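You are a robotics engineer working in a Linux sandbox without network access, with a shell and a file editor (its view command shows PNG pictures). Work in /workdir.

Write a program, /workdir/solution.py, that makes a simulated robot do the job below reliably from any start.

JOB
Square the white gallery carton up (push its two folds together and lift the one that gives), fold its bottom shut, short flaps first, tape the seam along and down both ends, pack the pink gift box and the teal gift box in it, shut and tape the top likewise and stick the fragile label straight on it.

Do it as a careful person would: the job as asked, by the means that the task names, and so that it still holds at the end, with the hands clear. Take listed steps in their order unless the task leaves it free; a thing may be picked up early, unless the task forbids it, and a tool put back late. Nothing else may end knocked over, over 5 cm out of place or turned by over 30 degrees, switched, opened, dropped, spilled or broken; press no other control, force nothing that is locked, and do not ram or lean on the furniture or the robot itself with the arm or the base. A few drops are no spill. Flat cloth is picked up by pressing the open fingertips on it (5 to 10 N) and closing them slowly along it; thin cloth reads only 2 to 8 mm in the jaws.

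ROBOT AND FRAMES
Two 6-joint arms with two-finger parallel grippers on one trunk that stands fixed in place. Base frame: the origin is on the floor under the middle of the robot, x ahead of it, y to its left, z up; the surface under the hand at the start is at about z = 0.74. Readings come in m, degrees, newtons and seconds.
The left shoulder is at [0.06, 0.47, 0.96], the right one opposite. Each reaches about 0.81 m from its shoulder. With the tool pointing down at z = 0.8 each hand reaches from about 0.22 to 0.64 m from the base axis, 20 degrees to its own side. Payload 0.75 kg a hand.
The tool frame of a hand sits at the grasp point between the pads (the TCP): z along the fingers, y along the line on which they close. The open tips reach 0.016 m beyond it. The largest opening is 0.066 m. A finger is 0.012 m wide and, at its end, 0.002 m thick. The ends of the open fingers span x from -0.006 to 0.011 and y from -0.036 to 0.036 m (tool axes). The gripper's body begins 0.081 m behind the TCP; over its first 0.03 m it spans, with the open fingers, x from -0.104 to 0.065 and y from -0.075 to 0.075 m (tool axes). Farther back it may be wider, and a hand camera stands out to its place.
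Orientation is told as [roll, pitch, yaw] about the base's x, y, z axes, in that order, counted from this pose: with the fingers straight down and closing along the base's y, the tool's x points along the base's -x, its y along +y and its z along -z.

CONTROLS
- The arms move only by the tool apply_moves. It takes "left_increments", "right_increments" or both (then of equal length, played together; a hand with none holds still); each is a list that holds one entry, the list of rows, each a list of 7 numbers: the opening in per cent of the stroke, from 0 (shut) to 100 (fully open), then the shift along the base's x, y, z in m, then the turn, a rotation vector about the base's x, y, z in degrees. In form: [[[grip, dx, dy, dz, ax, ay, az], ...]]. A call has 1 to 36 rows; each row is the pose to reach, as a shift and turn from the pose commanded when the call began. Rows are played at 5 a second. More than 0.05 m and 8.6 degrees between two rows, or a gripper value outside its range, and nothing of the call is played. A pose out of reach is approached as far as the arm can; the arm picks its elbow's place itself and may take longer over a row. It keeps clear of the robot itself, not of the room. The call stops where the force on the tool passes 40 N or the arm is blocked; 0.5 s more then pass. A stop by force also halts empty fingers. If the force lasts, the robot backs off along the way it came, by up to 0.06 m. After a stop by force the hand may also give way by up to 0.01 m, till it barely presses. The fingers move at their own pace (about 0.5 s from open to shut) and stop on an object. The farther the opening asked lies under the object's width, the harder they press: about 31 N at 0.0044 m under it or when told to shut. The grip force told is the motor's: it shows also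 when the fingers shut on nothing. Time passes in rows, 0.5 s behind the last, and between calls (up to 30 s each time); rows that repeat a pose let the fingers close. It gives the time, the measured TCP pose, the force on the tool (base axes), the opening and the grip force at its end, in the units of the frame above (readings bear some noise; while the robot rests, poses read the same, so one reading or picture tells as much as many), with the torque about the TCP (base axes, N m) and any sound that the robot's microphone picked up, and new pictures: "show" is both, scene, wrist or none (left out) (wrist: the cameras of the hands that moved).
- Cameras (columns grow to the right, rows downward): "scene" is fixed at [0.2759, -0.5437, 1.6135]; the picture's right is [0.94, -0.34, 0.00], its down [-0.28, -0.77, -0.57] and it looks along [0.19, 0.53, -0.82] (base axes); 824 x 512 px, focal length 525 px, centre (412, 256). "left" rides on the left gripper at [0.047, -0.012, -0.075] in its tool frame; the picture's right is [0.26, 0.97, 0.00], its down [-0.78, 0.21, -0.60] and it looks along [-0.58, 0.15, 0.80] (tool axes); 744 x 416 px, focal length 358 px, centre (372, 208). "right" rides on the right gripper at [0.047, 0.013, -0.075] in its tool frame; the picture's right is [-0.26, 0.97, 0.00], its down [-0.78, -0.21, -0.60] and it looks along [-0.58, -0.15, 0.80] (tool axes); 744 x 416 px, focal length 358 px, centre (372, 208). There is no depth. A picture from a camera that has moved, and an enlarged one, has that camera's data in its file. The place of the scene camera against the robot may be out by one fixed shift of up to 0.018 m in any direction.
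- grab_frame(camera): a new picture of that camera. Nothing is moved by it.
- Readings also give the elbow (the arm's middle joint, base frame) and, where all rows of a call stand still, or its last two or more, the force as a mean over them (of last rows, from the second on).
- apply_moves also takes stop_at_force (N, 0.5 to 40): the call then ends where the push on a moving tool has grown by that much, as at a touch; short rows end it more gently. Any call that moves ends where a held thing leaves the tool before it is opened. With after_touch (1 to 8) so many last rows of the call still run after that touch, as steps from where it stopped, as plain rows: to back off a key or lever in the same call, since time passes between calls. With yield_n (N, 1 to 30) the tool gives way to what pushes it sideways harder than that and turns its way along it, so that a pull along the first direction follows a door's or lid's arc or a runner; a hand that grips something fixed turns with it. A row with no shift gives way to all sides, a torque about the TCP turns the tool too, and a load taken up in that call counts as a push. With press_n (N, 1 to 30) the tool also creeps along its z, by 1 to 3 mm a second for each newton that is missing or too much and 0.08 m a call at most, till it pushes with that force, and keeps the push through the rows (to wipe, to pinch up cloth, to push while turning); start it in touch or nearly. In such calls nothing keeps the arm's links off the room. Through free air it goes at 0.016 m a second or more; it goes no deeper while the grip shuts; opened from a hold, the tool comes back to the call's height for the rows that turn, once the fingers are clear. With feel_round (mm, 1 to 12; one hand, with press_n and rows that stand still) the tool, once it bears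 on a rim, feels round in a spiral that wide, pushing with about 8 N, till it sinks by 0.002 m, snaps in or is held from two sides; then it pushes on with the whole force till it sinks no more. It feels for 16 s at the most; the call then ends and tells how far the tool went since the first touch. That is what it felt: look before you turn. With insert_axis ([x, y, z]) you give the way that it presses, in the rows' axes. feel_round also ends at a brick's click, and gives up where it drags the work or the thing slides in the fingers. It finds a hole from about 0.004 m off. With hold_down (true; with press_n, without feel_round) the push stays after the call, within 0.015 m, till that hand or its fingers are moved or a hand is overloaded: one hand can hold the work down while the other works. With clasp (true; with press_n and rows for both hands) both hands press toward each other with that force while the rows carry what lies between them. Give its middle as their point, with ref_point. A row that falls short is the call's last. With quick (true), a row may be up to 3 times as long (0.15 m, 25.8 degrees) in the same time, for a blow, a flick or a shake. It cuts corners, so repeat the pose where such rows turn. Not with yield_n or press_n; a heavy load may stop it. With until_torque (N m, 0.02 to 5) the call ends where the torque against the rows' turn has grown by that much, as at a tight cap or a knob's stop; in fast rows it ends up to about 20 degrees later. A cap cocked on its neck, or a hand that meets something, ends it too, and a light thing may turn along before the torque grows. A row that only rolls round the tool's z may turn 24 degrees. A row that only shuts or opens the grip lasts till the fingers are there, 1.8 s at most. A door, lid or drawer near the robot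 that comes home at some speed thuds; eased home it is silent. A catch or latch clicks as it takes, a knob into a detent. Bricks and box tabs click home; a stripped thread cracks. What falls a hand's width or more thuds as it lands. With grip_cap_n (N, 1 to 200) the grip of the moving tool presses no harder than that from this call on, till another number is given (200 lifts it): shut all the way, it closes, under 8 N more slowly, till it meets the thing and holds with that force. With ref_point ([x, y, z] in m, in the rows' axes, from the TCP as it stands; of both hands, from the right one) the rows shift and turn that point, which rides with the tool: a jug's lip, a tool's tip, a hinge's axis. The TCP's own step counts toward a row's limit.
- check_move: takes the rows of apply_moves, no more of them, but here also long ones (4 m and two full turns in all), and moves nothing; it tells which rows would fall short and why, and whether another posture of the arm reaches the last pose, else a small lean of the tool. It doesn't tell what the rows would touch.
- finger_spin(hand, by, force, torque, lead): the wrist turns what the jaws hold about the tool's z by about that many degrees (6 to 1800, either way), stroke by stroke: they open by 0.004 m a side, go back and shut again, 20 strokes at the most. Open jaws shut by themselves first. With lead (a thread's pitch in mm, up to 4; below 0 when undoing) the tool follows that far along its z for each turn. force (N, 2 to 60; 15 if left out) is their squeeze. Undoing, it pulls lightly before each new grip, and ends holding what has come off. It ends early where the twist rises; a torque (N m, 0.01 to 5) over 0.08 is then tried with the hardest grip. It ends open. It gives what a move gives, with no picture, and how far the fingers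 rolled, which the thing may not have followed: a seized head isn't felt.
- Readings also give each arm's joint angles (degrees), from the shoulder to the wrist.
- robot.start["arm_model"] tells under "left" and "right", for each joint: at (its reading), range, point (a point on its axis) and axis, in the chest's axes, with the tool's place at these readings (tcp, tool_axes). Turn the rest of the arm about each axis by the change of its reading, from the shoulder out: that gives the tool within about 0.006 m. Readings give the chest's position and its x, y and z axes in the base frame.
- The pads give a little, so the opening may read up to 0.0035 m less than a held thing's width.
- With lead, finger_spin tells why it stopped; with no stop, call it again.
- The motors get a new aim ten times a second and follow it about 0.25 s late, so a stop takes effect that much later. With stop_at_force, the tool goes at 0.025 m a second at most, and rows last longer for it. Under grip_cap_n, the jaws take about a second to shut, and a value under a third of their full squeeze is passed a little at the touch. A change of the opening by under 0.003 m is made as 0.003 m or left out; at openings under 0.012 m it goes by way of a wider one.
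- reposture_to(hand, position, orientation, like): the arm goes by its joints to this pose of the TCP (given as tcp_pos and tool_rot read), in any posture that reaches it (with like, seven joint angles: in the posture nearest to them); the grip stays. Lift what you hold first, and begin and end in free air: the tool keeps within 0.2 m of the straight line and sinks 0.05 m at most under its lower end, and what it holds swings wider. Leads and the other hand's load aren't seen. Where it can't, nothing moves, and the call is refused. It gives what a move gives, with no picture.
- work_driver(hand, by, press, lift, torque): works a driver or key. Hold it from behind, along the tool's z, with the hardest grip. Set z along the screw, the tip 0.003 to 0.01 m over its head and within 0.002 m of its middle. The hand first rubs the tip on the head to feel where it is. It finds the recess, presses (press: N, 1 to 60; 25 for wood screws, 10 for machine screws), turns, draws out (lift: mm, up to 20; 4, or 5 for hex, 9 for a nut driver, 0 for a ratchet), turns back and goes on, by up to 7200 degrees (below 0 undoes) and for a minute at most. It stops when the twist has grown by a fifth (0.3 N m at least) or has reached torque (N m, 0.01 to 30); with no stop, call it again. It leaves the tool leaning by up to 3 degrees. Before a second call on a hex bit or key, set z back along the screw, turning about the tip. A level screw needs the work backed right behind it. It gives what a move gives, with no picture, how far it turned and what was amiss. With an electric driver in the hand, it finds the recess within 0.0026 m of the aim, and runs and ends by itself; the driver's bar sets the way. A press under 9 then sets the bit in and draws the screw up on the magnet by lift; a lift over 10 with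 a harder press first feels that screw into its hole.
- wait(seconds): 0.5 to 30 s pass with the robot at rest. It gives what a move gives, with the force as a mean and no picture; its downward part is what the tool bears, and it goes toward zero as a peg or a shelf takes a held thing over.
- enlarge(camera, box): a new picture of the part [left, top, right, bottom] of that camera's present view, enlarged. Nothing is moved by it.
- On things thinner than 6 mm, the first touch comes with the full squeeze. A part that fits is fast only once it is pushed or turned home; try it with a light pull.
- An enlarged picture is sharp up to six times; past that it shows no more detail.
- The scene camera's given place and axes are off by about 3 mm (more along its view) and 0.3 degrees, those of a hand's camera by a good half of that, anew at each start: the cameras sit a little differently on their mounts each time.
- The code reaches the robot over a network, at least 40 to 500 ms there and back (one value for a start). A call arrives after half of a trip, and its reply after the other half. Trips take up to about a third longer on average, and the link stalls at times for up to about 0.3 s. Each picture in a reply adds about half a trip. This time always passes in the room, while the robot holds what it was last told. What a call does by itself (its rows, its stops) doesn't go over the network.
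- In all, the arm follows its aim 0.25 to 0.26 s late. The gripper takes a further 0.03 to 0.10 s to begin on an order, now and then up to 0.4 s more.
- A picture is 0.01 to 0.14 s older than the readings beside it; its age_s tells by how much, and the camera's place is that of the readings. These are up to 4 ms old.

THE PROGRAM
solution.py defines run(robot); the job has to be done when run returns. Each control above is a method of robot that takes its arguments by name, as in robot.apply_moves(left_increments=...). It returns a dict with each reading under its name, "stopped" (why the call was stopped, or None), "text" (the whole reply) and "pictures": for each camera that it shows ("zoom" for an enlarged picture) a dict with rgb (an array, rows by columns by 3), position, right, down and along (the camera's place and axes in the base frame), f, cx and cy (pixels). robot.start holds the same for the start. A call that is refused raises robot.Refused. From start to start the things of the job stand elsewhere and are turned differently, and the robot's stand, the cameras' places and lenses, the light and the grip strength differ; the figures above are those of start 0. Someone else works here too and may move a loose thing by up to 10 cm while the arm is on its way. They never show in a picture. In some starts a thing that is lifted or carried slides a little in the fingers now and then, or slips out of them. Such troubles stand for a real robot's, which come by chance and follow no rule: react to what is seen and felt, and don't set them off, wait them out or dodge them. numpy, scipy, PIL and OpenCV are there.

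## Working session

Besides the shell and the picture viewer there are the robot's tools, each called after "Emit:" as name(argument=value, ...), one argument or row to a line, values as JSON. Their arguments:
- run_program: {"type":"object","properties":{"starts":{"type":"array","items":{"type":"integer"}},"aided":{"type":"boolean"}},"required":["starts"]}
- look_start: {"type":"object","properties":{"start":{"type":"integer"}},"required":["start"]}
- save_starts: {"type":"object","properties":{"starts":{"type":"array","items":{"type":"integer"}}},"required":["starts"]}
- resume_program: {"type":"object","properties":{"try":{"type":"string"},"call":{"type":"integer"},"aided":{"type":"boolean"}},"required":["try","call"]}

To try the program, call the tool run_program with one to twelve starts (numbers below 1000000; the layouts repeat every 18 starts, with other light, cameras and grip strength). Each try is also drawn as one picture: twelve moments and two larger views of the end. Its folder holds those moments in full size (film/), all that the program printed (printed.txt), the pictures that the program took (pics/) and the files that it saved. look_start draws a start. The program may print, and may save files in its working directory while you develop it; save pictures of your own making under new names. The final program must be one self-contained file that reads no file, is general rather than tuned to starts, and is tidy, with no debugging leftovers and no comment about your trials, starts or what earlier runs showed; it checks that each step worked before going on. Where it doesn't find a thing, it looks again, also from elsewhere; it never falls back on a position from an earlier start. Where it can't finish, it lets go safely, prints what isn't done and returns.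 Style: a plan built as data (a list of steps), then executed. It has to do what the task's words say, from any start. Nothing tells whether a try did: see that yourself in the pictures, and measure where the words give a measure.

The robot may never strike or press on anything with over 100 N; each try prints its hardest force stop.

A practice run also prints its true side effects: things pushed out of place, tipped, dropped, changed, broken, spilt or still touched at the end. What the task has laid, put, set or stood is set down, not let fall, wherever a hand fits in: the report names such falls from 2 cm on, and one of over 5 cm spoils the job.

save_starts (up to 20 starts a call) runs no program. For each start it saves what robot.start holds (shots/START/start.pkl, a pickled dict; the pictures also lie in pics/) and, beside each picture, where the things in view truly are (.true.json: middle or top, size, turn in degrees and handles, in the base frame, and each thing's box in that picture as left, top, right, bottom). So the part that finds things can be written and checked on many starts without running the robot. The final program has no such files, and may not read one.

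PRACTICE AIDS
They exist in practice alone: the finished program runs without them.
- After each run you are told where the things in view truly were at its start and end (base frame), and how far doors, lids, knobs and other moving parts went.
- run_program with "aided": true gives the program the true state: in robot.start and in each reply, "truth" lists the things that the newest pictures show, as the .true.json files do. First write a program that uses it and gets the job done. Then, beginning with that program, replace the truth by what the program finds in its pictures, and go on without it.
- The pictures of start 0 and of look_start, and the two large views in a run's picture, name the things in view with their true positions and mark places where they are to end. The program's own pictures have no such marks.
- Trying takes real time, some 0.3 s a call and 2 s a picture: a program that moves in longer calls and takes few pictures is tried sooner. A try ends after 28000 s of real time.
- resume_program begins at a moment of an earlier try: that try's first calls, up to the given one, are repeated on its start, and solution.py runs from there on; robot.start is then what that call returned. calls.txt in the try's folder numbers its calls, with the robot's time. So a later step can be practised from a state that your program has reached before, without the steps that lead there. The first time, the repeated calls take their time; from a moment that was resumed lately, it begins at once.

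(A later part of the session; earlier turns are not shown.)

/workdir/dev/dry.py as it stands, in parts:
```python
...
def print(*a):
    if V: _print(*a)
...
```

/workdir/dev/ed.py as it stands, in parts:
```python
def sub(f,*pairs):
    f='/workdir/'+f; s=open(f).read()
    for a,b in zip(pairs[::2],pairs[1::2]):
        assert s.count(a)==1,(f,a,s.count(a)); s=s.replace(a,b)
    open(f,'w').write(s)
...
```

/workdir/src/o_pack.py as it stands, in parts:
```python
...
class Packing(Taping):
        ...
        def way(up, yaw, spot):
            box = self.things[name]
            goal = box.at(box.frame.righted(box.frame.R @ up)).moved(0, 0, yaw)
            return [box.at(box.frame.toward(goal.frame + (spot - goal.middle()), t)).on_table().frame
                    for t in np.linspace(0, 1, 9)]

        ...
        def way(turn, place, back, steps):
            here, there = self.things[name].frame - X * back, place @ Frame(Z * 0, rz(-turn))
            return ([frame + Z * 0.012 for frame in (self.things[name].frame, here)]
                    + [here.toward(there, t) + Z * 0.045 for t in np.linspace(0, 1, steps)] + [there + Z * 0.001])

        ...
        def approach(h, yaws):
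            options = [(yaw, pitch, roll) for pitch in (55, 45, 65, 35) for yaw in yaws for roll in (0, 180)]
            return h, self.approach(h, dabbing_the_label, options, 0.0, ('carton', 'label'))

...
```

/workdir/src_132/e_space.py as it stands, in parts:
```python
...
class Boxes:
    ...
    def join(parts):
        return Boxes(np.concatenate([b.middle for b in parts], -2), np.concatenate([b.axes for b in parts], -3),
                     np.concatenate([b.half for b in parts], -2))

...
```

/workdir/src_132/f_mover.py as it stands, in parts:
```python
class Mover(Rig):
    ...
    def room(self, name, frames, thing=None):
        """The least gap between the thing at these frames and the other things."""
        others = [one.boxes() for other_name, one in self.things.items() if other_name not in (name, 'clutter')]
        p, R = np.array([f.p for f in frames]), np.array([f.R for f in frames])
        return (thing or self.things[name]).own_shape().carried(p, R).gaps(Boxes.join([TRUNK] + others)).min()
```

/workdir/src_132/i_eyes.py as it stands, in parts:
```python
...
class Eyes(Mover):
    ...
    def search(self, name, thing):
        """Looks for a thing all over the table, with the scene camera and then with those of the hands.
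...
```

```bash
cd /workdir && cut -c1-150 runs/136_*/log.txt | grep -v "^  gun" | head -70
```

```text
resumed (np.float64(0.0007), -135, '/workdir/runs/135_start114/st/574.pkl')
== 12 fold the long flaps of the top @574 t1217.2
  see 576 carton 1v b0.80 s0.12 T[ 390 -178  792] psi138 up1.00 sk2 [86,42,97,6] [90,90,90,90] | d[ 3 -1  1] r[0 0 0] sk0 [6,0,-5,34] [7,0,8,0]
  fold 576 T[ 390 -178  792] psi138 up1.00 sk2 [86,42,97,6] [90,90,90,90] | d[ 3 -1  1] r[0 0 0] sk0 [4,0,-6,1] [7,0,8,0]
   577 r carrying_the_carton [270, 1, 0, 180]
  see 580 carton 2v b0.99 s0.09 T[ 390 -178  792] psi138 up1.00 sk2 [86,42,97,6] [90,90,90,90] | d[ 3 -1  1] r[0 0 0] sk0 [0,1,-7,0] [7,0,8,0]
== 12 fold the long flaps of the top @590 t1257.2
  see 592 carton 1v b1.00 s0.10 T[ 421 -155  792] psi132 up1.00 sk2 [97,4,86,42] [90,90,90,90] | d[ 2 -2  2] r[0 0 0] sk1 [5,0,-5,1] [8,0,7,0]
  fold 592 T[ 421 -155  792] psi132 up1.00 sk2 [97,4,86,42] [90,90,90,90] | d[3 0 2] r[0 1 0] sk0 [6,-3,1,2] [8,0,7,0]
   594 r folding_a_long_flap ['right', (90, 20)]
   595 l folding_a_long_flap ['left', (90, 55)]
  see 599 carton 3v b0.96 s0.12 T[ 422 -155  792] psi132 up1.00 sk2 [97,4,86,42] [90,90,90,90] | d[ 2 -2  2] r[ 0 -1  0] sk1 [-3,4,-11,-1] [8,0,7,0]
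== 12 fold the long flaps of the top @612 t1314.1
  see 614 carton 1v b0.97 s0.11 T[ 421 -155  792] psi132 up1.00 sk2 [97,44,88,53] [90,90,90,90] | d[ 2 -1  2] r[-1  0  0] sk1 [2,0,-11,1] [8,0,7,0]
  fold 614 T[ 421 -155  792] psi132 up1.00 sk2 [97,44,88,53] [90,90,90,90] | d[ 1 -3  2] r[0 1 0] sk1 [3,-1,-7,1] [8,0,7,0]
== 13 tape the top @614 t1316.3
   615 r taking_the_gun [0, 19]
  see 617 gun 1v b0.93 s0.15 T[ 461 -544  769] yaw1.0 tilt0 d[ 0 -1  0] dyaw0.0
   626 l holding_the_flaps [0, 45]
  see 629 carton 2v b0.98 s0.07 T[ 422 -154  792] psi132 up1.00 sk2 [97,44,88,53] [90,90,90,90] | d[ 1 -2  2] r[0 0 0] sk1 [-2,1,1,1] [8,0,7,0]
  see 635 carton 2v b0.93 s0.08 T[ 421 -154  792] psi132 up1.00 sk2 [97,90,90,90] [90,90,90,90] | d[ 2 -1  2] r[ 1 -1  0] sk0 [-2,0,-1,0] [8,0,7,0]
   636 r starting_the_strip [-49]
  TEXT 645 ['heard: rip']
  TEXT 646 ['heard: snap, rip']
  TEXT 649 ['heard: rip']
  TEXT 660 ['heard: rip']
  TEXT 662 ['heard: rip']
  TEXT 663 ['heard: rip']
  TEXT 664 ['heard: rip']
  TEXT 667 ['heard: rip']
  TEXT 668 ['heard: rip']
  TEXT 669 ['heard: rip']
== near wall @671 t1427.0
   675 l steadying_the_carton [0.05, -0.045, 130, 50, 180]
  TEXT 686 ['heard: rip']
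  TEXT 691 ['heard: rip']
  TEXT 692 ['heard: rip']
  TEXT 693 ['heard: rip']
  TEXT 694 ['heard: snap, rip']
  TEXT 696 ['heard: snap']
   700 r laying_the_gun [0, 19]
== 13 tape the top @704 t1511.8
  see 705 carton 1v b1.00 s0.12 T[ 422 -155  792] psi132 up1.00 sk2 [97,90,92,91] [90,90,90,90] | d[ 2 -1  2] r[ 0 -1  0] sk1 [-2,-1,-3,0] [8,0,7,0]
== 14 put the gun back @714 t1532.6
  see 718 gun 1v b1.00 s0.06 T[ 457 -544  769] yaw2.0 tilt0 d[ 1 -1  0] dyaw0.2
== 15 lay the label on @718 t1537.1
  see 719 carton 1v b1.00 s0.12 T[ 422 -155  792] psi132 up1.00 sk2 [97,90,92,91] [90,90,90,90] | d[ 2 -1  2] r[ 0 -1  0] sk0 [-2,-1,-3,0] [8,0,7,0]
  see 720 feeder 1v b1.00 s0.15 T[585 260 815] yaw-93.0 tilt0 d[-1 -2  0] dyaw-0.2
   722 l taking_the_label [10, 80, 90]
  see 724 feeder 2v b0.97 s0.13 T[585 260 815] yaw-93.0 tilt0 d[-1 -2  0] dyaw-0.1
   733 l laying_the_label [10, 90]
  see 735 carton 2v b0.98 s0.13 T[ 422 -155  792] psi132 up1.00 sk2 [97,90,92,91] [90,90,90,90] | d[3 0 2] r[-1  0  0] sk0 [-7,0,-2,-1] [0,0,0,0]
== 15 lay the label on @745 t1584.5
  see 746 carton 1v b1.00 s0.11 T[ 422 -154  792] psi132 up1.00 sk2 [97,90,92,90] [90,90,90,90] | d[2 0 3] r[ 1 -1  0] sk0 [-7,0,-2,0] [0,0,0,0]
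  see 747 feeder 1v b0.75 s0.17 T[ 447 -137  845] yaw-138.0 tilt1 d[137 396 -30] dyaw44.7
   unsure 747 1v b0.00 s0.39
  see 748 label 1v b1.00 s0.31 T[ 447 -137  845] yaw-138.0 tilt1 d[-1 -2  2] dyaw-0.2
== 16 press the label down @748 t1584.5
   750 l dabbing_the_label [-30, 65, 180]
  see 752 carton 2v b0.97 s0.11 T[ 422 -154  792] psi132 up1.00 sk2 [97,90,92,90] [90,90,90,90] | d[2 0 1] r[0 0 0] sk0 [-7,0,-2,0] [0,0,0,0]
== 16 press the label down @757 t1624.4
  see 758 carton 1v b1.00 s0.12 T[ 422 -154  792] psi132 up1.00 sk2 [97,90,92,90] [90,90,90,90] | d[2 0 2] r[ 1 -1  0] sk0 [-7,0,-2,0] [0,0,0,0]
  see 759 feeder 1v b0.74 s0.17 T[ 447 -137  845] yaw-138.0 tilt1 d[137 396 -30] dyaw44.7
   unsure 759 1v b0.00 s0.40
  see 760 label 1v b1.00 s0.31 T[ 447 -137  845] yaw-138.0 tilt1 d[-1 -2  2] dyaw-0.2
finished 1624.4
end call 760 real 493 cpu 20
```

```bash
cd /workdir && cat > dev/sounds <<'E'
#!/usr/bin/env python3
"sounds first [last]: what was heard while taping"
import sys,glob,re
a=int(sys.argv[1]); b=int(sys.argv[2]) if len(sys.argv)>2 else 999
for f in sorted(glob.glob('/workdir/runs/*/log.txt')):
    k=f.split('/')[3]
    if not a<=int(k[:3])<=b: continue
    o=''; on=False
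    for l in open(f):
        if 'starting_the_strip' in l: on=True; o+='  ['+re.search(r'\[(.*)\]',l).group(1)+' '
        elif on and l.startswith('  gun '): o+='.'
        elif on and l.startswith('== near'): o+='|'
        elif on and 'heard' in l: o+=''.join(w[0].replace('s','S') for w in re.findall(r'rip|snap|thud|click',l))
        elif on and ('laying_the_gun' in l or l.startswith('==')): on=False; o+=']'
    if o: print(k,o)
E
chmod +x dev/sounds; dev/sounds 112 136
```

```text
112_start18   [-49 ..rr.rrrrrrr|.rrrS]  [-49 ..rSrSrr.rrrrrrrr|.rrrrrSrS]
112_start19   [-58 ..rrr.rrrrrrrrr|.rrrS]  [-49 ..rSrSrr.rrrrrrrr|.rrrS]
112_start22   [-55 ..rr.rrrrrrrr|.rrrS]  [-43 ..rSrSrrr.rrrrrrrrr|.rrrS]
112_start23   [-49 ..rr.rrrrrrrr|.rrrS]  [-49 ..rrrSrr.rrrrrrrrr|.rrrS]
112_start29   [-52 ..rrr.rrrrrrrrr|.rrrS]  [-49 ..rSrSr.rrrrrrrr|.rrrSrS]
112_start30   [-49 ..rr.rrrrrrr|.rrrS]  [-49 ..rSrSrr.rrrrrrrrr|.S]  [-40 ..rSrSrr.rrrrrrrr|.rrrSrS]
112_start31   [-49 ..rrr.rrrrrrrr|.rrrS]  [-49 ..rrr.rrrrrrrr|.rrrS]
112_start33   [-58 ..r.rrrrrrr|.rrrS]  [-49 ..rrrSrrr.rrrrrrrrr|rrr.rrrSrS]
112_start35   [-58 ..rrr.rrrrrrrrrr|.rrrS]  [-49 ..rrrSrr.rrrrrrr|.rrrSrS]
116_start20   [-55 ..rr.rrrrrrr|.rrrS]  [-49 ..rSrSrr.rrrrrrrr|.rrrSrS]
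116_start21   [-49 ..rrr.rrrrrrrrr|.rrrS]  [-43 ..rSrSrr.rrrrrrrr|.rrrS]
116_start24   [-58 ..rrr.rrrrrrrr|.rrrS]  [-49 ..rrr.rrrrrrrr|.rrrSrS]
116_start25   [-37 ..rrr.rrrrrrrr|.rrrS]
116_start27   [-52 ..rrr.rrrrrrrrrr|.rrrS]  [-49 ..rrr.rrrrrrr|.rrrS]
116_start28   [-52 ..rr.rrrrrrr|.rrrS]  [-49 ..rSrSrrr.rrrrrrrr|.rrrS]
116_start32   [-37 ..rrr.rrrrrrrr|r.rrrS]  [-49 ..rrr.rrrrrrrrr|.rrrS]
116_start34   [-58 ..rrr.rrrrrrrr|.rrrS]  [-49 ..rrr.rrrrrrrr|.rrrS]
116_start48   [-58 ..rrr.rrrrrrrrr|.rrrS]  [-49 ..rSrSr.rrrrrrr|.rrrSrS]
119_start25   [-43 ..rSrSrr.rrrrrrr|.rrrrSrS]
127_start111   [-55 ..rrr.rrrrrrrrrr|.rS]  [-55 ..rrr.rrrrrrrr|.rrrS]
127_start114   [-58 ..rrr.rrrrrrr|.rrrS]
127_start117   [-52 ..rrr.rrrrrrrr|.rrrrS]
132_start108   [-52 ..rrr.rrrrrrrr|.rrrS]  [-49 ..rSrSrrr.rrrrrrrr|.rrrS]
132_start111   [-55 ..rrr.rrrrrrr|.S]  [-52 ..rrrr.rrrrrrrr|.rrrS]  [-43 ..rSrSrr.rrrrrrrrr|.rrrS]
132_start113   [-40 ..rrr.rrrrrrrrr|.rrS]  [-37 ..rrr.rrrrrrr|.rrrrS]  [-49 ..rSrSrr.rrrrrrr|.rrrrSrS]
132_start114   [-49 ..rr.rrrrrrr|.rrrrS]  [-49 ..rrr.rrrrrrrrrr|.rrrS]
132_start115   [-58 ..rrr.rrrrrrrrr|.rrrS]  [-49 ..rSrr.rrrrrrrr|.rrrSrS]
132_start117   [-49 ..rrr.rrrrrrrr|.rrrrS]  [-49 ..rrr.rrrrrrrr|.rrrS]
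136_start114   [-49 ..rSrr.rrrrrrr|.rrrrSrS]
```

```bash
cd /workdir && for r in 112_start23 112_start33 112_start35 132_start115 136_start114 132_start108 132_start111 132_start117 116_start48; do echo -n "$r: "; awk '/starting_the_strip/{o=""; g=0} /^  gun /{g++; o=o" G"$2} /heard/&&g<3{s=$0; sub(/.*heard: /,"",s); gsub(/[^a-z,]/,"",s); o=o" "$2":"s} /^== near/{last=o} END{print last}' runs/$r/log.txt | cut -c1-150; done
```

```text
112_start23:  G597 G599 604:rip,rip 605:rip,snap,rip 607:rip G614
112_start33:  G583 G585 588:rip 590:rip 591:rip 593:snap,rip 594:rip 597:rip G600
112_start35:  G595 G597 602:rip,rip 603:rip 604:snap,rip 605:rip G611
132_start115:  G574 G576 581:rip 583:snap,rip 585:rip G591
136_start114:  G638 G640 645:rip 646:snap,rip 649:rip G655
132_start108:  G582 G584 589:rip,snap,rip 591:snap,rip 592:rip 595:rip G600
132_start111:  G674 G676 681:rip,snap,rip 682:snap,rip 683:rip G689
132_start117:  G666 G668 673:rip 674:rip 675:rip G682
116_start48:  G591 G593 598:rip,snap,rip 599:snap,rip G606
```

```bash
cd /workdir && dev/final && awk 'length>120{print FILENAME":"FNR": "$0}' src/*.py
```

```text
unused ['__matmul__', '_end', '__sub__', '__add__', '__call__'] lines 2742 longest 122
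stand {'_end'}
src/j_hands.py:30:             chosen = [self.approach(h, path, options() if callable(options) else options, opening, (name, *ignore), skip)
src/o_pack.py:162:                 backs = [back for back in (0, 0.02, 0.04, 0.06) if self.room(name, way(turn, place, back, 17)[2:]) > 0.009
```

```bash
cd /workdir && cat > /tmp/e.py <<'E'
exec(open('dev/ed.py').read())
sub('src/j_hands.py',"""            chosen = [self.approach(h, path, options() if callable(options) else options, opening, (name, *ignore), skip)
                      for h, path, options, opening, ignore, skip in ways]
""","""            chosen = [self.approach(h, path, offer() if callable(offer) else offer, opening, (name, *ignore), skip)
                      for h, path, offer, opening, ignore, skip in ways]
""")
sub('src/o_pack.py',"""                backs = [back for back in (0, 0.02, 0.04, 0.06) if self.room(name, way(turn, place, back, 17)[2:]) > 0.009
""","""                backs = [back for back in (0, 0.02, 0.04, 0.06)
                         if self.room(name, way(turn, place, back, 17)[2:]) > 0.009
""")
E
python3 /tmp/e.py; dev/final; rm -rf src_132; cp -r src src_137
```

```text
unused ['_end', '__add__', '__matmul__', '__sub__', '__call__'] lines 2743 longest 120
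stand {'_end'}
```

Emit:
run_program(
  starts=[118,119,120,121,122,123,124,125,126,127],
)

```text
start 118: the program ran to its end; ended at 849 s after 368 calls; force stops 0; side effects: none; picture: runs/137_start118/film.png
truly, at the start (base frame, m): white gallery carton middle [0.47, -0.07, 0.742], turned -90.0 degrees; pink gift box middle [0.384, 0.211, 0.757], turned -86.0 degrees; white gallery carton inside top [0.425, -0.07, 0.813], turned -90.0 degrees; teal gift box middle [0.47, 0.209, 0.757], turned -83.0 degrees; fragile label middle [0.586, 0.203, 0.815], turned -84.0 degrees; white gallery carton left bottom flap middle [0.388, -0.04, 0.748], turned to 0.0 degrees (shut 90.0, open 0.0); white gallery carton front bottom flap middle [0.384, -0.07, 0.742], turned to 0.0 degrees (shut 90.0, open 0.0); white gallery carton left wall middle [0.47, -0.04, 0.748], turned to 2.0 degrees (shut 90.0, open 0.0); white gallery carton back bottom flap middle [0.384, -0.21, 0.751], turned to 0.0 degrees (shut 90.0, open 0.0); label feeder middle [0.612, 0.205, 0.777], turned -84.0 degrees; white gallery carton back wall middle [0.47, -0.21, 0.751], turned to 178.0 degrees (shut 90.0, open 0.0); white gallery carton left top flap middle [0.552, -0.04, 0.748], turned to 0.0 degrees (shut 90.0, open 0.0); white gallery carton front top flap middle [0.556, -0.07, 0.742], turned to 0.0 degrees (shut 90.0, open 0.0); white gallery carton back top flap middle [0.556, -0.21, 0.751], turned to 0.0 degrees (shut 90.0, open 0.0)
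truly, at the end (base frame, m): white gallery carton middle [0.416, -0.117, 0.742], turned 112.0 degrees; pink gift box middle [0.384, 0.211, 0.757], turned -86.0 degrees; teal gift box middle [0.47, 0.209, 0.757], turned -83.0 degrees; fragile label middle [0.586, 0.203, 0.815], turned -84.0 degrees; white gallery carton left top flap middle [0.375, -0.232, 0.813], turned to 13.2 degrees (shut 90.0, open 0.0); white gallery carton back top flap middle [0.333, -0.144, 0.886], turned to -1.1 degrees (shut 90.0, open 0.0); white gallery carton left wall middle [0.453, -0.208, 0.814], turned to 87.3 degrees (shut 90.0, open 0.0); red tape gun middle [0.51, -0.552, 0.769], turned -17.0 degrees; white gallery carton back wall middle [0.413, -0.111, 0.885], turned to 92.7 degrees (shut 90.0, open 0.0); white gallery carton front top flap middle [0.336, -0.15, 0.743], turned to 1.2 degrees (shut 90.0, open 0.0); white gallery carton back bottom flap middle [0.46, -0.092, 0.85], turned to 90.3 degrees (shut 90.0, open 0.0); white gallery carton right top flap middle [0.299, -0.052, 0.813], turned to -0.0 degrees (shut 90.0, open 0.0); white gallery carton front bottom flap middle [0.462, -0.098, 0.777], turned to 90.4 degrees (shut 90.0, open 0.0); label feeder middle [0.612, 0.205, 0.777], turned -84.0 degrees; white gallery carton right wall middle [0.375, -0.02, 0.814], turned to 87.3 degrees (shut 90.0, open 0.0)
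truly, parts that move: white gallery carton left bottom flap turns from 90 (shut) to 0 (open) degrees: 0 at the start, 0 to 157.6 on the way, 93.9 at the end; white gallery carton front bottom flap turns from 90 (shut) to 0 (open) degrees: 0 at the start, -1.4 to 90.5 on the way, 90.4 at the end; white gallery carton left wall turns from 90 (shut) to 0 (open) degrees: 2 at the start, 2 to 135 on the way, 87.3 at the end; white gallery carton back bottom flap turns from 90 (shut) to 0 (open) degrees: 0 at the start, -1.5 to 90.4 on the way, 90.3 at the end; white gallery carton back wall turns from 90 (shut) to 0 (open) degrees: 178 at the start, 45 to 178 on the way, 92.7 at the end; white gallery carton left top flap turns from 90 (shut) to 0 (open) degrees: 0 at the start, 0 to 34.7 on the way, 13.2 at the end; white gallery carton front top flap turns from 90 (shut) to 0 (open) degrees: 0 at the start, -0.6 to 2.3 on the way, 1.2 at the end; white gallery carton back top flap turns from 90 (shut) to 0 (open) degrees: 0 at the start, -1.1 to 4.5 on the way, -1.1 at the end
turn the carton over: no free way was found for the arm
turn the carton over: no free way was found for the arm
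turn the carton over: no free way was found for the arm
turn the carton over: no free way was found for the arm
turn the carton over: no free way was found for the arm
turn the carton over: no free way was found for the arm
turn the carton over: no free way was found for the arm
Not done: turn the carton over; pack the pink gift box; pack the teal gift box; stand the carton with its top up; fold the short flaps of the top; fold the long flaps of the top; tape the top; put the gun back; lay the label on; press the label down

start 119: the program ran to its end; ended at 1463 s after 707 calls; force stops 0; side effects: pink gift box was let fall 2 cm into its place; picture: runs/137_start119/film.png
truly, at the start (base frame, m): pink gift box middle [0.307, 0.181, 0.757], turned -75.0 degrees; white gallery carton inside top [0.375, -0.07, 0.813], turned -90.0 degrees; teal gift box middle [0.414, 0.178, 0.757], turned -98.0 degrees; fragile label middle [0.548, 0.209, 0.815], turned -85.0 degrees; label feeder middle [0.573, 0.211, 0.777], turned -85.0 degrees; white gallery carton left bottom flap middle [0.338, -0.04, 0.748], turned to 0.0 degrees (shut 90.0, open 0.0); white gallery carton front bottom flap middle [0.334, -0.07, 0.742], turned to 0.0 degrees (shut 90.0, open 0.0); white gallery carton left wall middle [0.42, -0.04, 0.748], turned to 2.0 degrees (shut 90.0, open 0.0); white gallery carton back bottom flap middle [0.334, -0.21, 0.751], turned to 0.0 degrees (shut 90.0, open 0.0); white gallery carton back wall middle [0.42, -0.21, 0.751], turned to 178.0 degrees (shut 90.0, open 0.0); white gallery carton left top flap middle [0.502, -0.04, 0.748], turned to 0.0 degrees (shut 90.0, open 0.0); white gallery carton front top flap middle [0.506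, -0.07, 0.742], turned to 0.0 degrees (shut 90.0, open 0.0); white gallery carton right bottom flap middle [0.338, -0.24, 0.744], turned to -0.0 degrees (shut 90.0, open 0.0); white gallery carton right wall middle [0.42, -0.24, 0.744], turned to 2.0 degrees (shut 90.0, open 0.0); white gallery carton back top flap middle [0.506, -0.21, 0.751], turned to 0.0 degrees (shut 90.0, open 0.0); white gallery carton right top flap middle [0.502, -0.24, 0.744], turned to -0.0 degrees (shut 90.0, open 0.0)
truly, at the end (base frame, m): white gallery carton middle [0.472, -0.097, 0.792], turned -45.0 degrees; fragile label middle [0.444, -0.13, 0.845], turned -135.0 degrees; red tape gun middle [0.445, -0.51, 0.769], turned 1.0 degrees; label feeder middle [0.573, 0.211, 0.777], turned -85.0 degrees
truly, parts that move: white gallery carton left bottom flap turns from 90 (shut) to 0 (open) degrees: 0 at the start, 0 to 160.6 on the way, 89.7 at the end; white gallery carton front bottom flap turns from 90 (shut) to 0 (open) degrees: 0 at the start, -1.4 to 90.6 on the way, 90 at the end; white gallery carton left wall turns from 90 (shut) to 0 (open) degrees: 2 at the start, 2 to 135 on the way, 87.9 at the end; white gallery carton back bottom flap turns from 90 (shut) to 0 (open) degrees: 0 at the start, -1.5 to 90.4 on the way, 90 at the end; white gallery carton back wall turns from 90 (shut) to 0 (open) degrees: 178 at the start, 45 to 178 on the way, 92.1 at the end; white gallery carton left top flap turns from 90 (shut) to 0 (open) degrees: 0 at the start, 0 to 160.1 on the way, 94.9 at the end; white gallery carton front top flap turns from 90 (shut) to 0 (open) degrees: 0 at the start, -1.1 to 90.6 on the way, 90.5 at the end; white gallery carton right bottom flap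 turns from 90 (shut) to 0 (open) degrees: -0 at the start, -0 to 157.3 on the way, 89.7 at the end
The carton is packed, taped and labelled.

start 120: the program ran to its end; ended at 1294 s after 575 calls; force stops 0; side effects: none; picture: runs/137_start120/film.png
truly, at the start (base frame, m): white gallery carton middle [0.467, -0.122, 0.742], turned -91.0 degrees; pink gift box middle [0.384, 0.135, 0.757], turned -81.0 degrees; white gallery carton inside top [0.423, -0.121, 0.813], turned -91.0 degrees; teal gift box middle [0.475, 0.17, 0.757], turned -82.0 degrees; fragile label middle [0.595, 0.151, 0.815], turned -95.0 degrees; white gallery carton left bottom flap middle [0.385, -0.091, 0.748], turned to 0.0 degrees (shut 90.0, open 0.0); white gallery carton front bottom flap middle [0.381, -0.121, 0.742], turned to 0.0 degrees (shut 90.0, open 0.0); white gallery carton back bottom flap middle [0.379, -0.261, 0.751], turned to 0.0 degrees (shut 90.0, open 0.0); white gallery carton left wall middle [0.468, -0.092, 0.748], turned to 2.0 degrees (shut 90.0, open 0.0); white gallery carton right bottom flap middle [0.383, -0.291, 0.744], turned to -0.0 degrees (shut 90.0, open 0.0); white gallery carton back wall middle [0.466, -0.262, 0.751], turned to 178.0 degrees (shut 90.0, open 0.0); white gallery carton right wall middle [0.465, -0.292, 0.744], turned to 2.0 degrees (shut 90.0, open 0.0); white gallery carton left top flap middle [0.55, -0.093, 0.748], turned to 0.0 degrees (shut 90.0, open 0.0); white gallery carton front top flap middle [0.554, -0.123, 0.742], turned to 0.0 degrees (shut 90.0, open 0.0); white gallery carton back top flap middle [0.552, -0.263, 0.751], turned to 0.0 degrees (shut 90.0, open 0.0); label feeder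 middle [0.621, 0.149, 0.777], turned -95.0 degrees
truly, at the end (base frame, m): white gallery carton middle [0.483, -0.106, 0.861], turned 137.0 degrees; pink gift box middle [0.384, 0.135, 0.757], turned -81.0 degrees; white gallery carton inside top [0.435, -0.159, 0.906], turned 137.0 degrees; teal gift box middle [0.475, 0.17, 0.757], turned -82.0 degrees; fragile label middle [0.595, 0.151, 0.815], turned -95.0 degrees; red tape gun middle [0.495, -0.541, 0.769], turned -2.0 degrees; white gallery carton back wall middle [0.383, -0.209, 0.861], turned to 91.6 degrees (shut 90.0, open 0.0); white gallery carton back bottom flap middle [0.407, -0.183, 0.912], turned to 90.3 degrees (shut 90.0, open 0.0); white gallery carton left bottom flap middle [0.483, -0.202, 0.905], turned to 95.4 degrees (shut 90.0, open 0.0); white gallery carton left wall middle [0.508, -0.227, 0.861], turned to 88.4 degrees (shut 90.0, open 0.0); white gallery carton back top flap middle [0.384, -0.208, 0.775], turned to 1.3 degrees (shut 90.0, open 0.0); white gallery carton left top flap middle [0.508, -0.227, 0.779], turned to 0.0 degrees (shut 90.0, open 0.0); white gallery carton front bottom flap middle [0.459, -0.132, 0.912], turned to 90.6 degrees (shut 90.0, open 0.0); white gallery carton right bottom flap middle [0.384, -0.113, 0.907], turned to 92.6 degrees (shut 90.0, open 0.0); white gallery carton right wall middle [0.358, -0.088, 0.861], turned to 88.4 degrees (shut 90.0, open 0.0)
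truly, parts that move: white gallery carton left bottom flap turns from 90 (shut) to 0 (open) degrees: 0 at the start, 0 to 157.2 on the way, 95.4 at the end; white gallery carton front bottom flap turns from 90 (shut) to 0 (open) degrees: 0 at the start, -1.5 to 90.6 on the way, 90.6 at the end; white gallery carton back bottom flap turns from 90 (shut) to 0 (open) degrees: 0 at the start, -0.6 to 90.5 on the way, 90.3 at the end; white gallery carton left wall turns from 90 (shut) to 0 (open) degrees: 2 at the start, 2 to 135 on the way, 88.4 at the end; white gallery carton right bottom flap turns from 90 (shut) to 0 (open) degrees: -0 at the start, -0 to 156.7 on the way, 92.6 at the end; white gallery carton back wall turns from 90 (shut) to 0 (open) degrees: 178 at the start, 45 to 178 on the way, 91.6 at the end; white gallery carton right wall turns from 90 (shut) to 0 (open) degrees: 2 at the start, 2 to 135 on the way, 88.4 at the end; white gallery carton left top flap turns from 90 (shut) to 0 (open) degrees: 0 at the start, 0 to 0 on the way, 0 at the end
Not done: tape the bottom; turn the carton over; pack the pink gift box; pack the teal gift box; stand the carton with its top up; fold the short flaps of the top; fold the long flaps of the top; tape the top; put the gun back; lay the label on; press the label down

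start 121: the program ran to its end; ended at 1690 s after 797 calls; force stops 0; side effects: none; picture: runs/137_start121/film.png
truly, at the start (base frame, m): white gallery carton middle [0.42, -0.17, 0.742], turned -90.0 degrees; pink gift box middle [0.321, 0.111, 0.757], turned -72.0 degrees; white gallery carton inside top [0.375, -0.17, 0.813], turned -90.0 degrees; teal gift box middle [0.42, 0.093, 0.757], turned -92.0 degrees; fragile label middle [0.524, 0.097, 0.815], turned -70.0 degrees; white gallery carton left bottom flap middle [0.338, -0.14, 0.748], turned to 0.0 degrees (shut 90.0, open 0.0); white gallery carton left wall middle [0.42, -0.14, 0.748], turned to 2.0 degrees (shut 90.0, open 0.0); white gallery carton front bottom flap middle [0.334, -0.17, 0.742], turned to 0.0 degrees (shut 90.0, open 0.0); white gallery carton left top flap middle [0.502, -0.14, 0.748], turned to 0.0 degrees (shut 90.0, open 0.0); white gallery carton back wall middle [0.42, -0.31, 0.751], turned to 178.0 degrees (shut 90.0, open 0.0); white gallery carton back bottom flap middle [0.334, -0.31, 0.751], turned to 0.0 degrees (shut 90.0, open 0.0); white gallery carton front top flap middle [0.506, -0.17, 0.742], turned to 0.0 degrees (shut 90.0, open 0.0); white gallery carton right bottom flap middle [0.338, -0.34, 0.744], turned to -0.0 degrees (shut 90.0, open 0.0); white gallery carton right wall middle [0.42, -0.34, 0.744], turned to 2.0 degrees (shut 90.0, open 0.0); white gallery carton back top flap middle [0.506, -0.31, 0.751], turned to 0.0 degrees (shut 90.0, open 0.0); white gallery carton right top flap middle [0.502, -0.34, 0.744], turned to -0.0 degrees (shut 90.0, open 0.0)
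truly, at the end (base frame, m): white gallery carton middle [0.471, -0.1, 0.792], turned -45.0 degrees; fragile label middle [0.443, -0.134, 0.845], turned -137.0 degrees; red tape gun middle [0.433, -0.57, 0.769], turned -9.0 degrees; label feeder middle [0.549, 0.106, 0.777], turned -70.0 degrees; white gallery carton back top flap middle [0.397, -0.179, 0.843], turned to 90.3 degrees (shut 90.0, open 0.0)
truly, parts that move: white gallery carton left bottom flap turns from 90 (shut) to 0 (open) degrees: 0 at the start, 0 to 158.5 on the way, 89.7 at the end; white gallery carton left wall turns from 90 (shut) to 0 (open) degrees: 2 at the start, 2 to 135 on the way, 88 at the end; white gallery carton front bottom flap turns from 90 (shut) to 0 (open) degrees: 0 at the start, -1.4 to 90.6 on the way, 90 at the end; white gallery carton left top flap turns from 90 (shut) to 0 (open) degrees: 0 at the start, 0 to 158.6 on the way, 92.4 at the end; white gallery carton back wall turns from 90 (shut) to 0 (open) degrees: 178 at the start, 45 to 178 on the way, 92 at the end; white gallery carton back bottom flap turns from 90 (shut) to 0 (open) degrees: 0 at the start, -1.5 to 90.4 on the way, 90 at the end; white gallery carton front top flap turns from 90 (shut) to 0 (open) degrees: 0 at the start, -2.2 to 90.5 on the way, 90.4 at the end; white gallery carton right bottom flap turns from 90 (shut) to 0 (open) degrees: -0 at the start, -0 to 158.1 on the way, 89.7 at the end
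The carton is packed, taped and labelled.

start 122: the program ran to its end; ended at 1583 s after 724 calls; force stops 0; side effects: none; picture: runs/137_start122/film.png
truly, at the start (base frame, m): white gallery carton middle [0.52, -0.12, 0.742], turned -90.0 degrees; pink gift box middle [0.42, 0.136, 0.757], turned -100.0 degrees; white gallery carton inside top [0.475, -0.12, 0.813], turned -90.0 degrees; teal gift box middle [0.527, 0.148, 0.757], turned -85.0 degrees; fragile label middle [0.638, 0.158, 0.815], turned -85.0 degrees; white gallery carton left bottom flap middle [0.438, -0.09, 0.748], turned to 0.0 degrees (shut 90.0, open 0.0); white gallery carton front bottom flap middle [0.434, -0.12, 0.742], turned to 0.0 degrees (shut 90.0, open 0.0); white gallery carton back bottom flap middle [0.434, -0.26, 0.751], turned to 0.0 degrees (shut 90.0, open 0.0); label feeder middle [0.664, 0.16, 0.777], turned -85.0 degrees; white gallery carton left wall middle [0.52, -0.09, 0.748], turned to 2.0 degrees (shut 90.0, open 0.0); white gallery carton right bottom flap middle [0.438, -0.29, 0.744], turned to -0.0 degrees (shut 90.0, open 0.0); white gallery carton back wall middle [0.52, -0.26, 0.751], turned to 178.0 degrees (shut 90.0, open 0.0); white gallery carton left top flap middle [0.602, -0.09, 0.748], turned to 0.0 degrees (shut 90.0, open 0.0); white gallery carton right wall middle [0.52, -0.29, 0.744], turned to 2.0 degrees (shut 90.0, open 0.0); white gallery carton front top flap middle [0.606, -0.12, 0.742], turned to 0.0 degrees (shut 90.0, open 0.0); white gallery carton back top flap middle [0.606, -0.26, 0.751], turned to 0.0 degrees (shut 90.0, open 0.0)
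truly, at the end (base frame, m): white gallery carton middle [0.479, -0.097, 0.792], turned -44.0 degrees; fragile label middle [0.451, -0.132, 0.845], turned -135.0 degrees; red tape gun middle [0.522, -0.525, 0.769], turned 9.0 degrees; white gallery carton back wall middle [0.383, -0.203, 0.792], turned to 92.3 degrees (shut 90.0, open 0.0)
truly, parts that move: white gallery carton left bottom flap turns from 90 (shut) to 0 (open) degrees: 0 at the start, 0 to 156.4 on the way, 89.7 at the end; white gallery carton front bottom flap turns from 90 (shut) to 0 (open) degrees: 0 at the start, -0.4 to 90.5 on the way, 90 at the end; white gallery carton back bottom flap turns from 90 (shut) to 0 (open) degrees: 0 at the start, -0.8 to 90.6 on the way, 90 at the end; white gallery carton left wall turns from 90 (shut) to 0 (open) degrees: 2 at the start, 2 to 135 on the way, 87.7 at the end; white gallery carton right bottom flap turns from 90 (shut) to 0 (open) degrees: -0 at the start, -0 to 156.9 on the way, 89.7 at the end; white gallery carton back wall turns from 90 (shut) to 0 (open) degrees: 178 at the start, 45 to 178 on the way, 92.3 at the end; white gallery carton left top flap turns from 90 (shut) to 0 (open) degrees: 0 at the start, 0 to 171.1 on the way, 93.4 at the end; white gallery carton right wall turns from 90 (shut) to 0 (open) degrees: 2 at the start, 2 to 135 on the way, 87.7 at the end
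The carton is packed, taped and labelled.

start 123: the program ran to its end; ended at 968 s after 495 calls; force stops 6, the hardest at 40 N; side effects: none; picture: runs/137_start123/film.png
truly, at the start (base frame, m): white gallery carton middle [0.42, -0.12, 0.742], turned -90.0 degrees; pink gift box middle [0.311, 0.145, 0.757], turned -89.0 degrees; white gallery carton inside top [0.375, -0.12, 0.813], turned -90.0 degrees; teal gift box middle [0.435, 0.158, 0.757], turned -94.0 degrees; fragile label middle [0.536, 0.142, 0.815], turned -86.0 degrees; white gallery carton back wall middle [0.42, -0.26, 0.751], turned to 178.0 degrees (shut 90.0, open 0.0); white gallery carton left wall middle [0.42, -0.09, 0.748], turned to 2.0 degrees (shut 90.0, open 0.0); white gallery carton front bottom flap middle [0.334, -0.12, 0.742], turned to 0.0 degrees (shut 90.0, open 0.0); white gallery carton back bottom flap middle [0.334, -0.26, 0.751], turned to 0.0 degrees (shut 90.0, open 0.0); white gallery carton left bottom flap middle [0.338, -0.09, 0.748], turned to 0.0 degrees (shut 90.0, open 0.0); label feeder middle [0.562, 0.144, 0.777], turned -86.0 degrees; white gallery carton front top flap middle [0.506, -0.12, 0.742], turned to 0.0 degrees (shut 90.0, open 0.0); white gallery carton left top flap middle [0.502, -0.09, 0.748], turned to 0.0 degrees (shut 90.0, open 0.0); white gallery carton back top flap middle [0.506, -0.26, 0.751], turned to 0.0 degrees (shut 90.0, open 0.0); carton leaflet middle [0.766, -0.194, 0.873], turned -89.0 degrees
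truly, at the end (base frame, m): white gallery carton middle [0.502, -0.101, 0.861], turned 128.0 degrees; pink gift box middle [0.311, 0.145, 0.757], turned -89.0 degrees; white gallery carton inside top [0.445, -0.145, 0.906], turned 128.0 degrees; teal gift box middle [0.435, 0.158, 0.757], turned -94.0 degrees; fragile label middle [0.536, 0.142, 0.815], turned -86.0 degrees; red tape gun middle [0.442, -0.563, 0.769], turned -22.0 degrees; white gallery carton back wall middle [0.386, -0.186, 0.861], turned to 91.7 degrees (shut 90.0, open 0.0); white gallery carton left wall middle [0.506, -0.224, 0.861], turned to 88.3 degrees (shut 90.0, open 0.0); white gallery carton left bottom flap middle [0.485, -0.196, 0.903], turned to 99.2 degrees (shut 90.0, open 0.0); white gallery carton back bottom flap middle [0.414, -0.164, 0.912], turned to 90.4 degrees (shut 90.0, open 0.0); white gallery carton back top flap middle [0.386, -0.186, 0.775], turned to 0.6 degrees (shut 90.0, open 0.0); white gallery carton left top flap middle [0.506, -0.224, 0.779], turned to 0.0 degrees (shut 90.0, open 0.0); label feeder middle [0.562, 0.144, 0.777], turned -86.0 degrees; white gallery carton front bottom flap middle [0.473, -0.123, 0.912], turned to 90.7 degrees (shut 90.0, open 0.0); white gallery carton right bottom flap middle [0.402, -0.092, 0.906], turned to 94.1 degrees (shut 90.0, open 0.0)
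truly, parts that move: white gallery carton back wall turns from 90 (shut) to 0 (open) degrees: 178 at the start, 45 to 178 on the way, 91.7 at the end; white gallery carton left wall turns from 90 (shut) to 0 (open) degrees: 2 at the start, 2 to 135 on the way, 88.3 at the end; white gallery carton front bottom flap turns from 90 (shut) to 0 (open) degrees: 0 at the start, -1.5 to 90.8 on the way, 90.7 at the end; white gallery carton back bottom flap turns from 90 (shut) to 0 (open) degrees: 0 at the start, -1 to 90.9 on the way, 90.4 at the end; white gallery carton left bottom flap turns from 90 (shut) to 0 (open) degrees: 0 at the start, 0 to 160.6 on the way, 99.2 at the end; white gallery carton front top flap turns from 90 (shut) to 0 (open) degrees: 0 at the start, -1.6 to 1.7 on the way, 1 at the end; white gallery carton left top flap turns from 90 (shut) to 0 (open) degrees: 0 at the start, 0 to 0 on the way, 0 at the end; white gallery carton back top flap turns from 90 (shut) to 0 (open) degrees: 0 at the start, -0.1 to 5.3 on the way, 0.6 at the end
tape the bottom: the move was stopped: stopped in row 4 (right hand): the force on the tool passed its limit at 40 N (the readings are from after the stop); the commanded pose is now the measured one
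tape the bottom: the move was stopped: stopped in row 4 (right hand): the force on the tool passed its limit at 40 N (the readings are from after the stop); the commanded pose is now the measured one
Not done: tape the bottom; turn the carton over; pack the pink gift box; pack the teal gift box; stand the carton with its top up; fold the short flaps of the top; fold the long flaps of the top; tape the top; put the gun back; lay the label on; press the label down

start 124: the program ran to its end; ended at 1589 s after 694 calls; force stops 0; side effects: teal gift box was let fall 3 cm into its place; picture: runs/137_start124/film.png
truly, at the start (base frame, m): white gallery carton middle [0.42, -0.02, 0.742], turned -90.0 degrees; pink gift box middle [0.306, 0.225, 0.757], turned -108.0 degrees; white gallery carton inside top [0.375, -0.02, 0.813], turned -90.0 degrees; teal gift box middle [0.43, 0.257, 0.757], turned -107.0 degrees; fragile label middle [0.55, 0.254, 0.815], turned -86.0 degrees; label feeder middle [0.575, 0.256, 0.777], turned -86.0 degrees; white gallery carton left bottom flap middle [0.338, 0.01, 0.748], turned to 0.0 degrees (shut 90.0, open 0.0); white gallery carton front bottom flap middle [0.334, -0.02, 0.742], turned to 0.0 degrees (shut 90.0, open 0.0); white gallery carton back bottom flap middle [0.334, -0.16, 0.751], turned to 0.0 degrees (shut 90.0, open 0.0); white gallery carton left wall middle [0.42, 0.01, 0.748], turned to 2.0 degrees (shut 90.0, open 0.0); white gallery carton back wall middle [0.42, -0.16, 0.751], turned to 178.0 degrees (shut 90.0, open 0.0); white gallery carton left top flap middle [0.502, 0.01, 0.748], turned to 0.0 degrees (shut 90.0, open 0.0); white gallery carton front top flap middle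 [0.506, -0.02, 0.742], turned to 0.0 degrees (shut 90.0, open 0.0); white gallery carton back top flap middle [0.506, -0.16, 0.751], turned to 0.0 degrees (shut 90.0, open 0.0)
truly, at the end (base frame, m): white gallery carton middle [0.468, -0.093, 0.792], turned -45.0 degrees; fragile label middle [0.44, -0.124, 0.845], turned -135.0 degrees; red tape gun middle [0.451, -0.445, 0.769], turned 6.0 degrees; white gallery carton back top flap middle [0.395, -0.173, 0.843], turned to 90.2 degrees (shut 90.0, open 0.0); white gallery carton back wall middle [0.37, -0.198, 0.792], turned to 92.3 degrees (shut 90.0, open 0.0); white gallery carton right top flap middle [0.464, -0.194, 0.838], turned to 91.3 degrees (shut 90.0, open 0.0); white gallery carton right wall middle [0.49, -0.218, 0.792], turned to 87.7 degrees (shut 90.0, open 0.0); white gallery carton back bottom flap middle [0.395, -0.173, 0.742], turned to 90.0 degrees (shut 90.0, open 0.0); white gallery carton front top flap middle [0.442, -0.118, 0.843], turned to 90.5 degrees (shut 90.0, open 0.0); white gallery carton left top flap middle [0.373, -0.098, 0.836], turned to 94.7 degrees (shut 90.0, open 0.0); white gallery carton left wall middle [0.347, -0.073, 0.792], turned to 87.7 degrees (shut 90.0, open 0.0); label feeder middle [0.576, 0.256, 0.777], turned -86.0 degrees
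truly, parts that move: white gallery carton left bottom flap turns from 90 (shut) to 0 (open) degrees: 0 at the start, 0 to 156.6 on the way, 89.7 at the end; white gallery carton front bottom flap turns from 90 (shut) to 0 (open) degrees: 0 at the start, -1.5 to 90.6 on the way, 90 at the end; white gallery carton back bottom flap turns from 90 (shut) to 0 (open) degrees: 0 at the start, -1.5 to 90.4 on the way, 90 at the end; white gallery carton left wall turns from 90 (shut) to 0 (open) degrees: 2 at the start, 2 to 135 on the way, 87.7 at the end; white gallery carton back wall turns from 90 (shut) to 0 (open) degrees: 178 at the start, 45 to 178 on the way, 92.3 at the end; white gallery carton left top flap turns from 90 (shut) to 0 (open) degrees: 0 at the start, 0 to 158.5 on the way, 94.7 at the end; white gallery carton front top flap turns from 90 (shut) to 0 (open) degrees: 0 at the start, -1.9 to 90.5 on the way, 90.5 at the end; white gallery carton back top flap turns from 90 (shut) to 0 (open) degrees: 0 at the start, -0.1 to 90.4 on the way, 90.2 at the end
pack the teal gift box: the teal gift box is not properly in the left hand
The carton is packed, taped and labelled.

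start 125: the program ran to its end; ended at 1394 s after 724 calls; force stops 0; side effects: none; picture: runs/137_start125/film.png
truly, at the start (base frame, m): white gallery carton middle [0.42, -0.07, 0.742], turned -90.0 degrees; pink gift box middle [0.33, 0.168, 0.757], turned -72.0 degrees; white gallery carton inside top [0.375, -0.07, 0.813], turned -90.0 degrees; teal gift box middle [0.423, 0.19, 0.757], turned -93.0 degrees; fragile label middle [0.554, 0.19, 0.815], turned -90.0 degrees; white gallery carton front bottom flap middle [0.334, -0.07, 0.742], turned to 0.0 degrees (shut 90.0, open 0.0); white gallery carton back bottom flap middle [0.334, -0.21, 0.751], turned to 0.0 degrees (shut 90.0, open 0.0); white gallery carton left bottom flap middle [0.338, -0.04, 0.748], turned to 0.0 degrees (shut 90.0, open 0.0); white gallery carton back wall middle [0.42, -0.21, 0.751], turned to 178.0 degrees (shut 90.0, open 0.0); white gallery carton left wall middle [0.42, -0.04, 0.748], turned to 2.0 degrees (shut 90.0, open 0.0); white gallery carton right bottom flap middle [0.338, -0.24, 0.744], turned to -0.0 degrees (shut 90.0, open 0.0); white gallery carton right wall middle [0.42, -0.24, 0.744], turned to 2.0 degrees (shut 90.0, open 0.0); white gallery carton left top flap middle [0.502, -0.04, 0.748], turned to 0.0 degrees (shut 90.0, open 0.0); white gallery carton front top flap middle [0.506, -0.07, 0.742], turned to 0.0 degrees (shut 90.0, open 0.0); white gallery carton back top flap middle [0.506, -0.21, 0.751], turned to 0.0 degrees (shut 90.0, open 0.0); white gallery carton right top flap middle [0.502, -0.24, 0.744], turned to -0.0 degrees (shut 90.0, open 0.0)
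truly, at the end (base frame, m): white gallery carton middle [0.473, -0.1, 0.792], turned -44.0 degrees; fragile label middle [0.446, -0.135, 0.845], turned -134.0 degrees; white gallery carton back top flap middle [0.402, -0.182, 0.843], turned to 90.3 degrees (shut 90.0, open 0.0); white gallery carton back wall middle [0.377, -0.207, 0.792], turned to 92.4 degrees (shut 90.0, open 0.0); white gallery carton right top flap middle [0.472, -0.201, 0.838], turned to 91.8 degrees (shut 90.0, open 0.0); white gallery carton left top flap middle [0.378, -0.107, 0.835], turned to 97.3 degrees (shut 90.0, open 0.0); label feeder middle [0.58, 0.19, 0.777], turned -90.0 degrees; white gallery carton front top flap middle [0.448, -0.126, 0.843], turned to 90.5 degrees (shut 90.0, open 0.0); white gallery carton right wall middle [0.498, -0.225, 0.792], turned to 87.6 degrees (shut 90.0, open 0.0); red tape gun middle [0.453, -0.511, 0.769], turned 15.0 degrees; white gallery carton left wall middle [0.352, -0.083, 0.792], turned to 87.6 degrees (shut 90.0, open 0.0)
truly, parts that move: white gallery carton front bottom flap turns from 90 (shut) to 0 (open) degrees: 0 at the start, -1.4 to 90.5 on the way, 90 at the end; white gallery carton back bottom flap turns from 90 (shut) to 0 (open) degrees: 0 at the start, -1.5 to 90.4 on the way, 90 at the end; white gallery carton left bottom flap turns from 90 (shut) to 0 (open) degrees: 0 at the start, 0 to 158.8 on the way, 89.7 at the end; white gallery carton back wall turns from 90 (shut) to 0 (open) degrees: 178 at the start, 45 to 178 on the way, 92.4 at the end; white gallery carton left wall turns from 90 (shut) to 0 (open) degrees: 2 at the start, 2 to 135 on the way, 87.6 at the end; white gallery carton right bottom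 flap turns from 90 (shut) to 0 (open) degrees: -0 at the start, -0 to 158.1 on the way, 89.7 at the end; white gallery carton right wall turns from 90 (shut) to 0 (open) degrees: 2 at the start, 2 to 135 on the way, 87.6 at the end; white gallery carton left top flap turns from 90 (shut) to 0 (open) degrees: 0 at the start, 0 to 161.8 on the way, 97.3 at the end
The carton is packed, taped and labelled.

start 126: the program ran to its end; ended at 1751 s after 851 calls; force stops 0; side effects: none; picture: runs/137_start126/film.png
truly, at the start (base frame, m): white gallery carton middle [0.47, -0.123, 0.742], turned -90.0 degrees; pink gift box middle [0.365, 0.158, 0.757], turned -86.0 degrees; white gallery carton inside top [0.426, -0.123, 0.813], turned -90.0 degrees; teal gift box middle [0.498, 0.142, 0.757], turned -96.0 degrees; fragile label middle [0.591, 0.168, 0.815], turned -96.0 degrees; white gallery carton left bottom flap middle [0.388, -0.093, 0.748], turned to 0.0 degrees (shut 90.0, open 0.0); white gallery carton front bottom flap middle [0.384, -0.123, 0.742], turned to 0.0 degrees (shut 90.0, open 0.0); white gallery carton left wall middle [0.47, -0.093, 0.748], turned to 2.0 degrees (shut 90.0, open 0.0); label feeder middle [0.617, 0.165, 0.777], turned -96.0 degrees; white gallery carton back bottom flap middle [0.383, -0.263, 0.751], turned to 0.0 degrees (shut 90.0, open 0.0); white gallery carton right bottom flap middle [0.387, -0.293, 0.744], turned to -0.0 degrees (shut 90.0, open 0.0); white gallery carton left top flap middle [0.553, -0.093, 0.748], turned to 0.0 degrees (shut 90.0, open 0.0); white gallery carton back wall middle [0.47, -0.263, 0.751], turned to 178.0 degrees (shut 90.0, open 0.0); white gallery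 carton front top flap middle [0.557, -0.124, 0.742], turned to 0.0 degrees (shut 90.0, open 0.0); white gallery carton right wall middle [0.47, -0.293, 0.744], turned to 2.0 degrees (shut 90.0, open 0.0)
truly, at the end (base frame, m): white gallery carton middle [0.474, -0.1, 0.792], turned -47.0 degrees; fragile label middle [0.446, -0.132, 0.845], turned -138.0 degrees; white gallery carton back top flap middle [0.398, -0.177, 0.843], turned to 90.3 degrees (shut 90.0, open 0.0); white gallery carton back wall middle [0.372, -0.201, 0.792], turned to 91.8 degrees (shut 90.0, open 0.0); white gallery carton left top flap middle [0.379, -0.101, 0.837], turned to 93.2 degrees (shut 90.0, open 0.0); white gallery carton right top flap middle [0.468, -0.199, 0.838], turned to 91.2 degrees (shut 90.0, open 0.0); white gallery carton front top flap middle [0.448, -0.124, 0.843], turned to 90.5 degrees (shut 90.0, open 0.0); white gallery carton left wall middle [0.354, -0.076, 0.792], turned to 88.2 degrees (shut 90.0, open 0.0); white gallery carton right wall middle [0.493, -0.225, 0.792], turned to 88.2 degrees (shut 90.0, open 0.0); label feeder middle [0.617, 0.165, 0.777], turned -96.0 degrees
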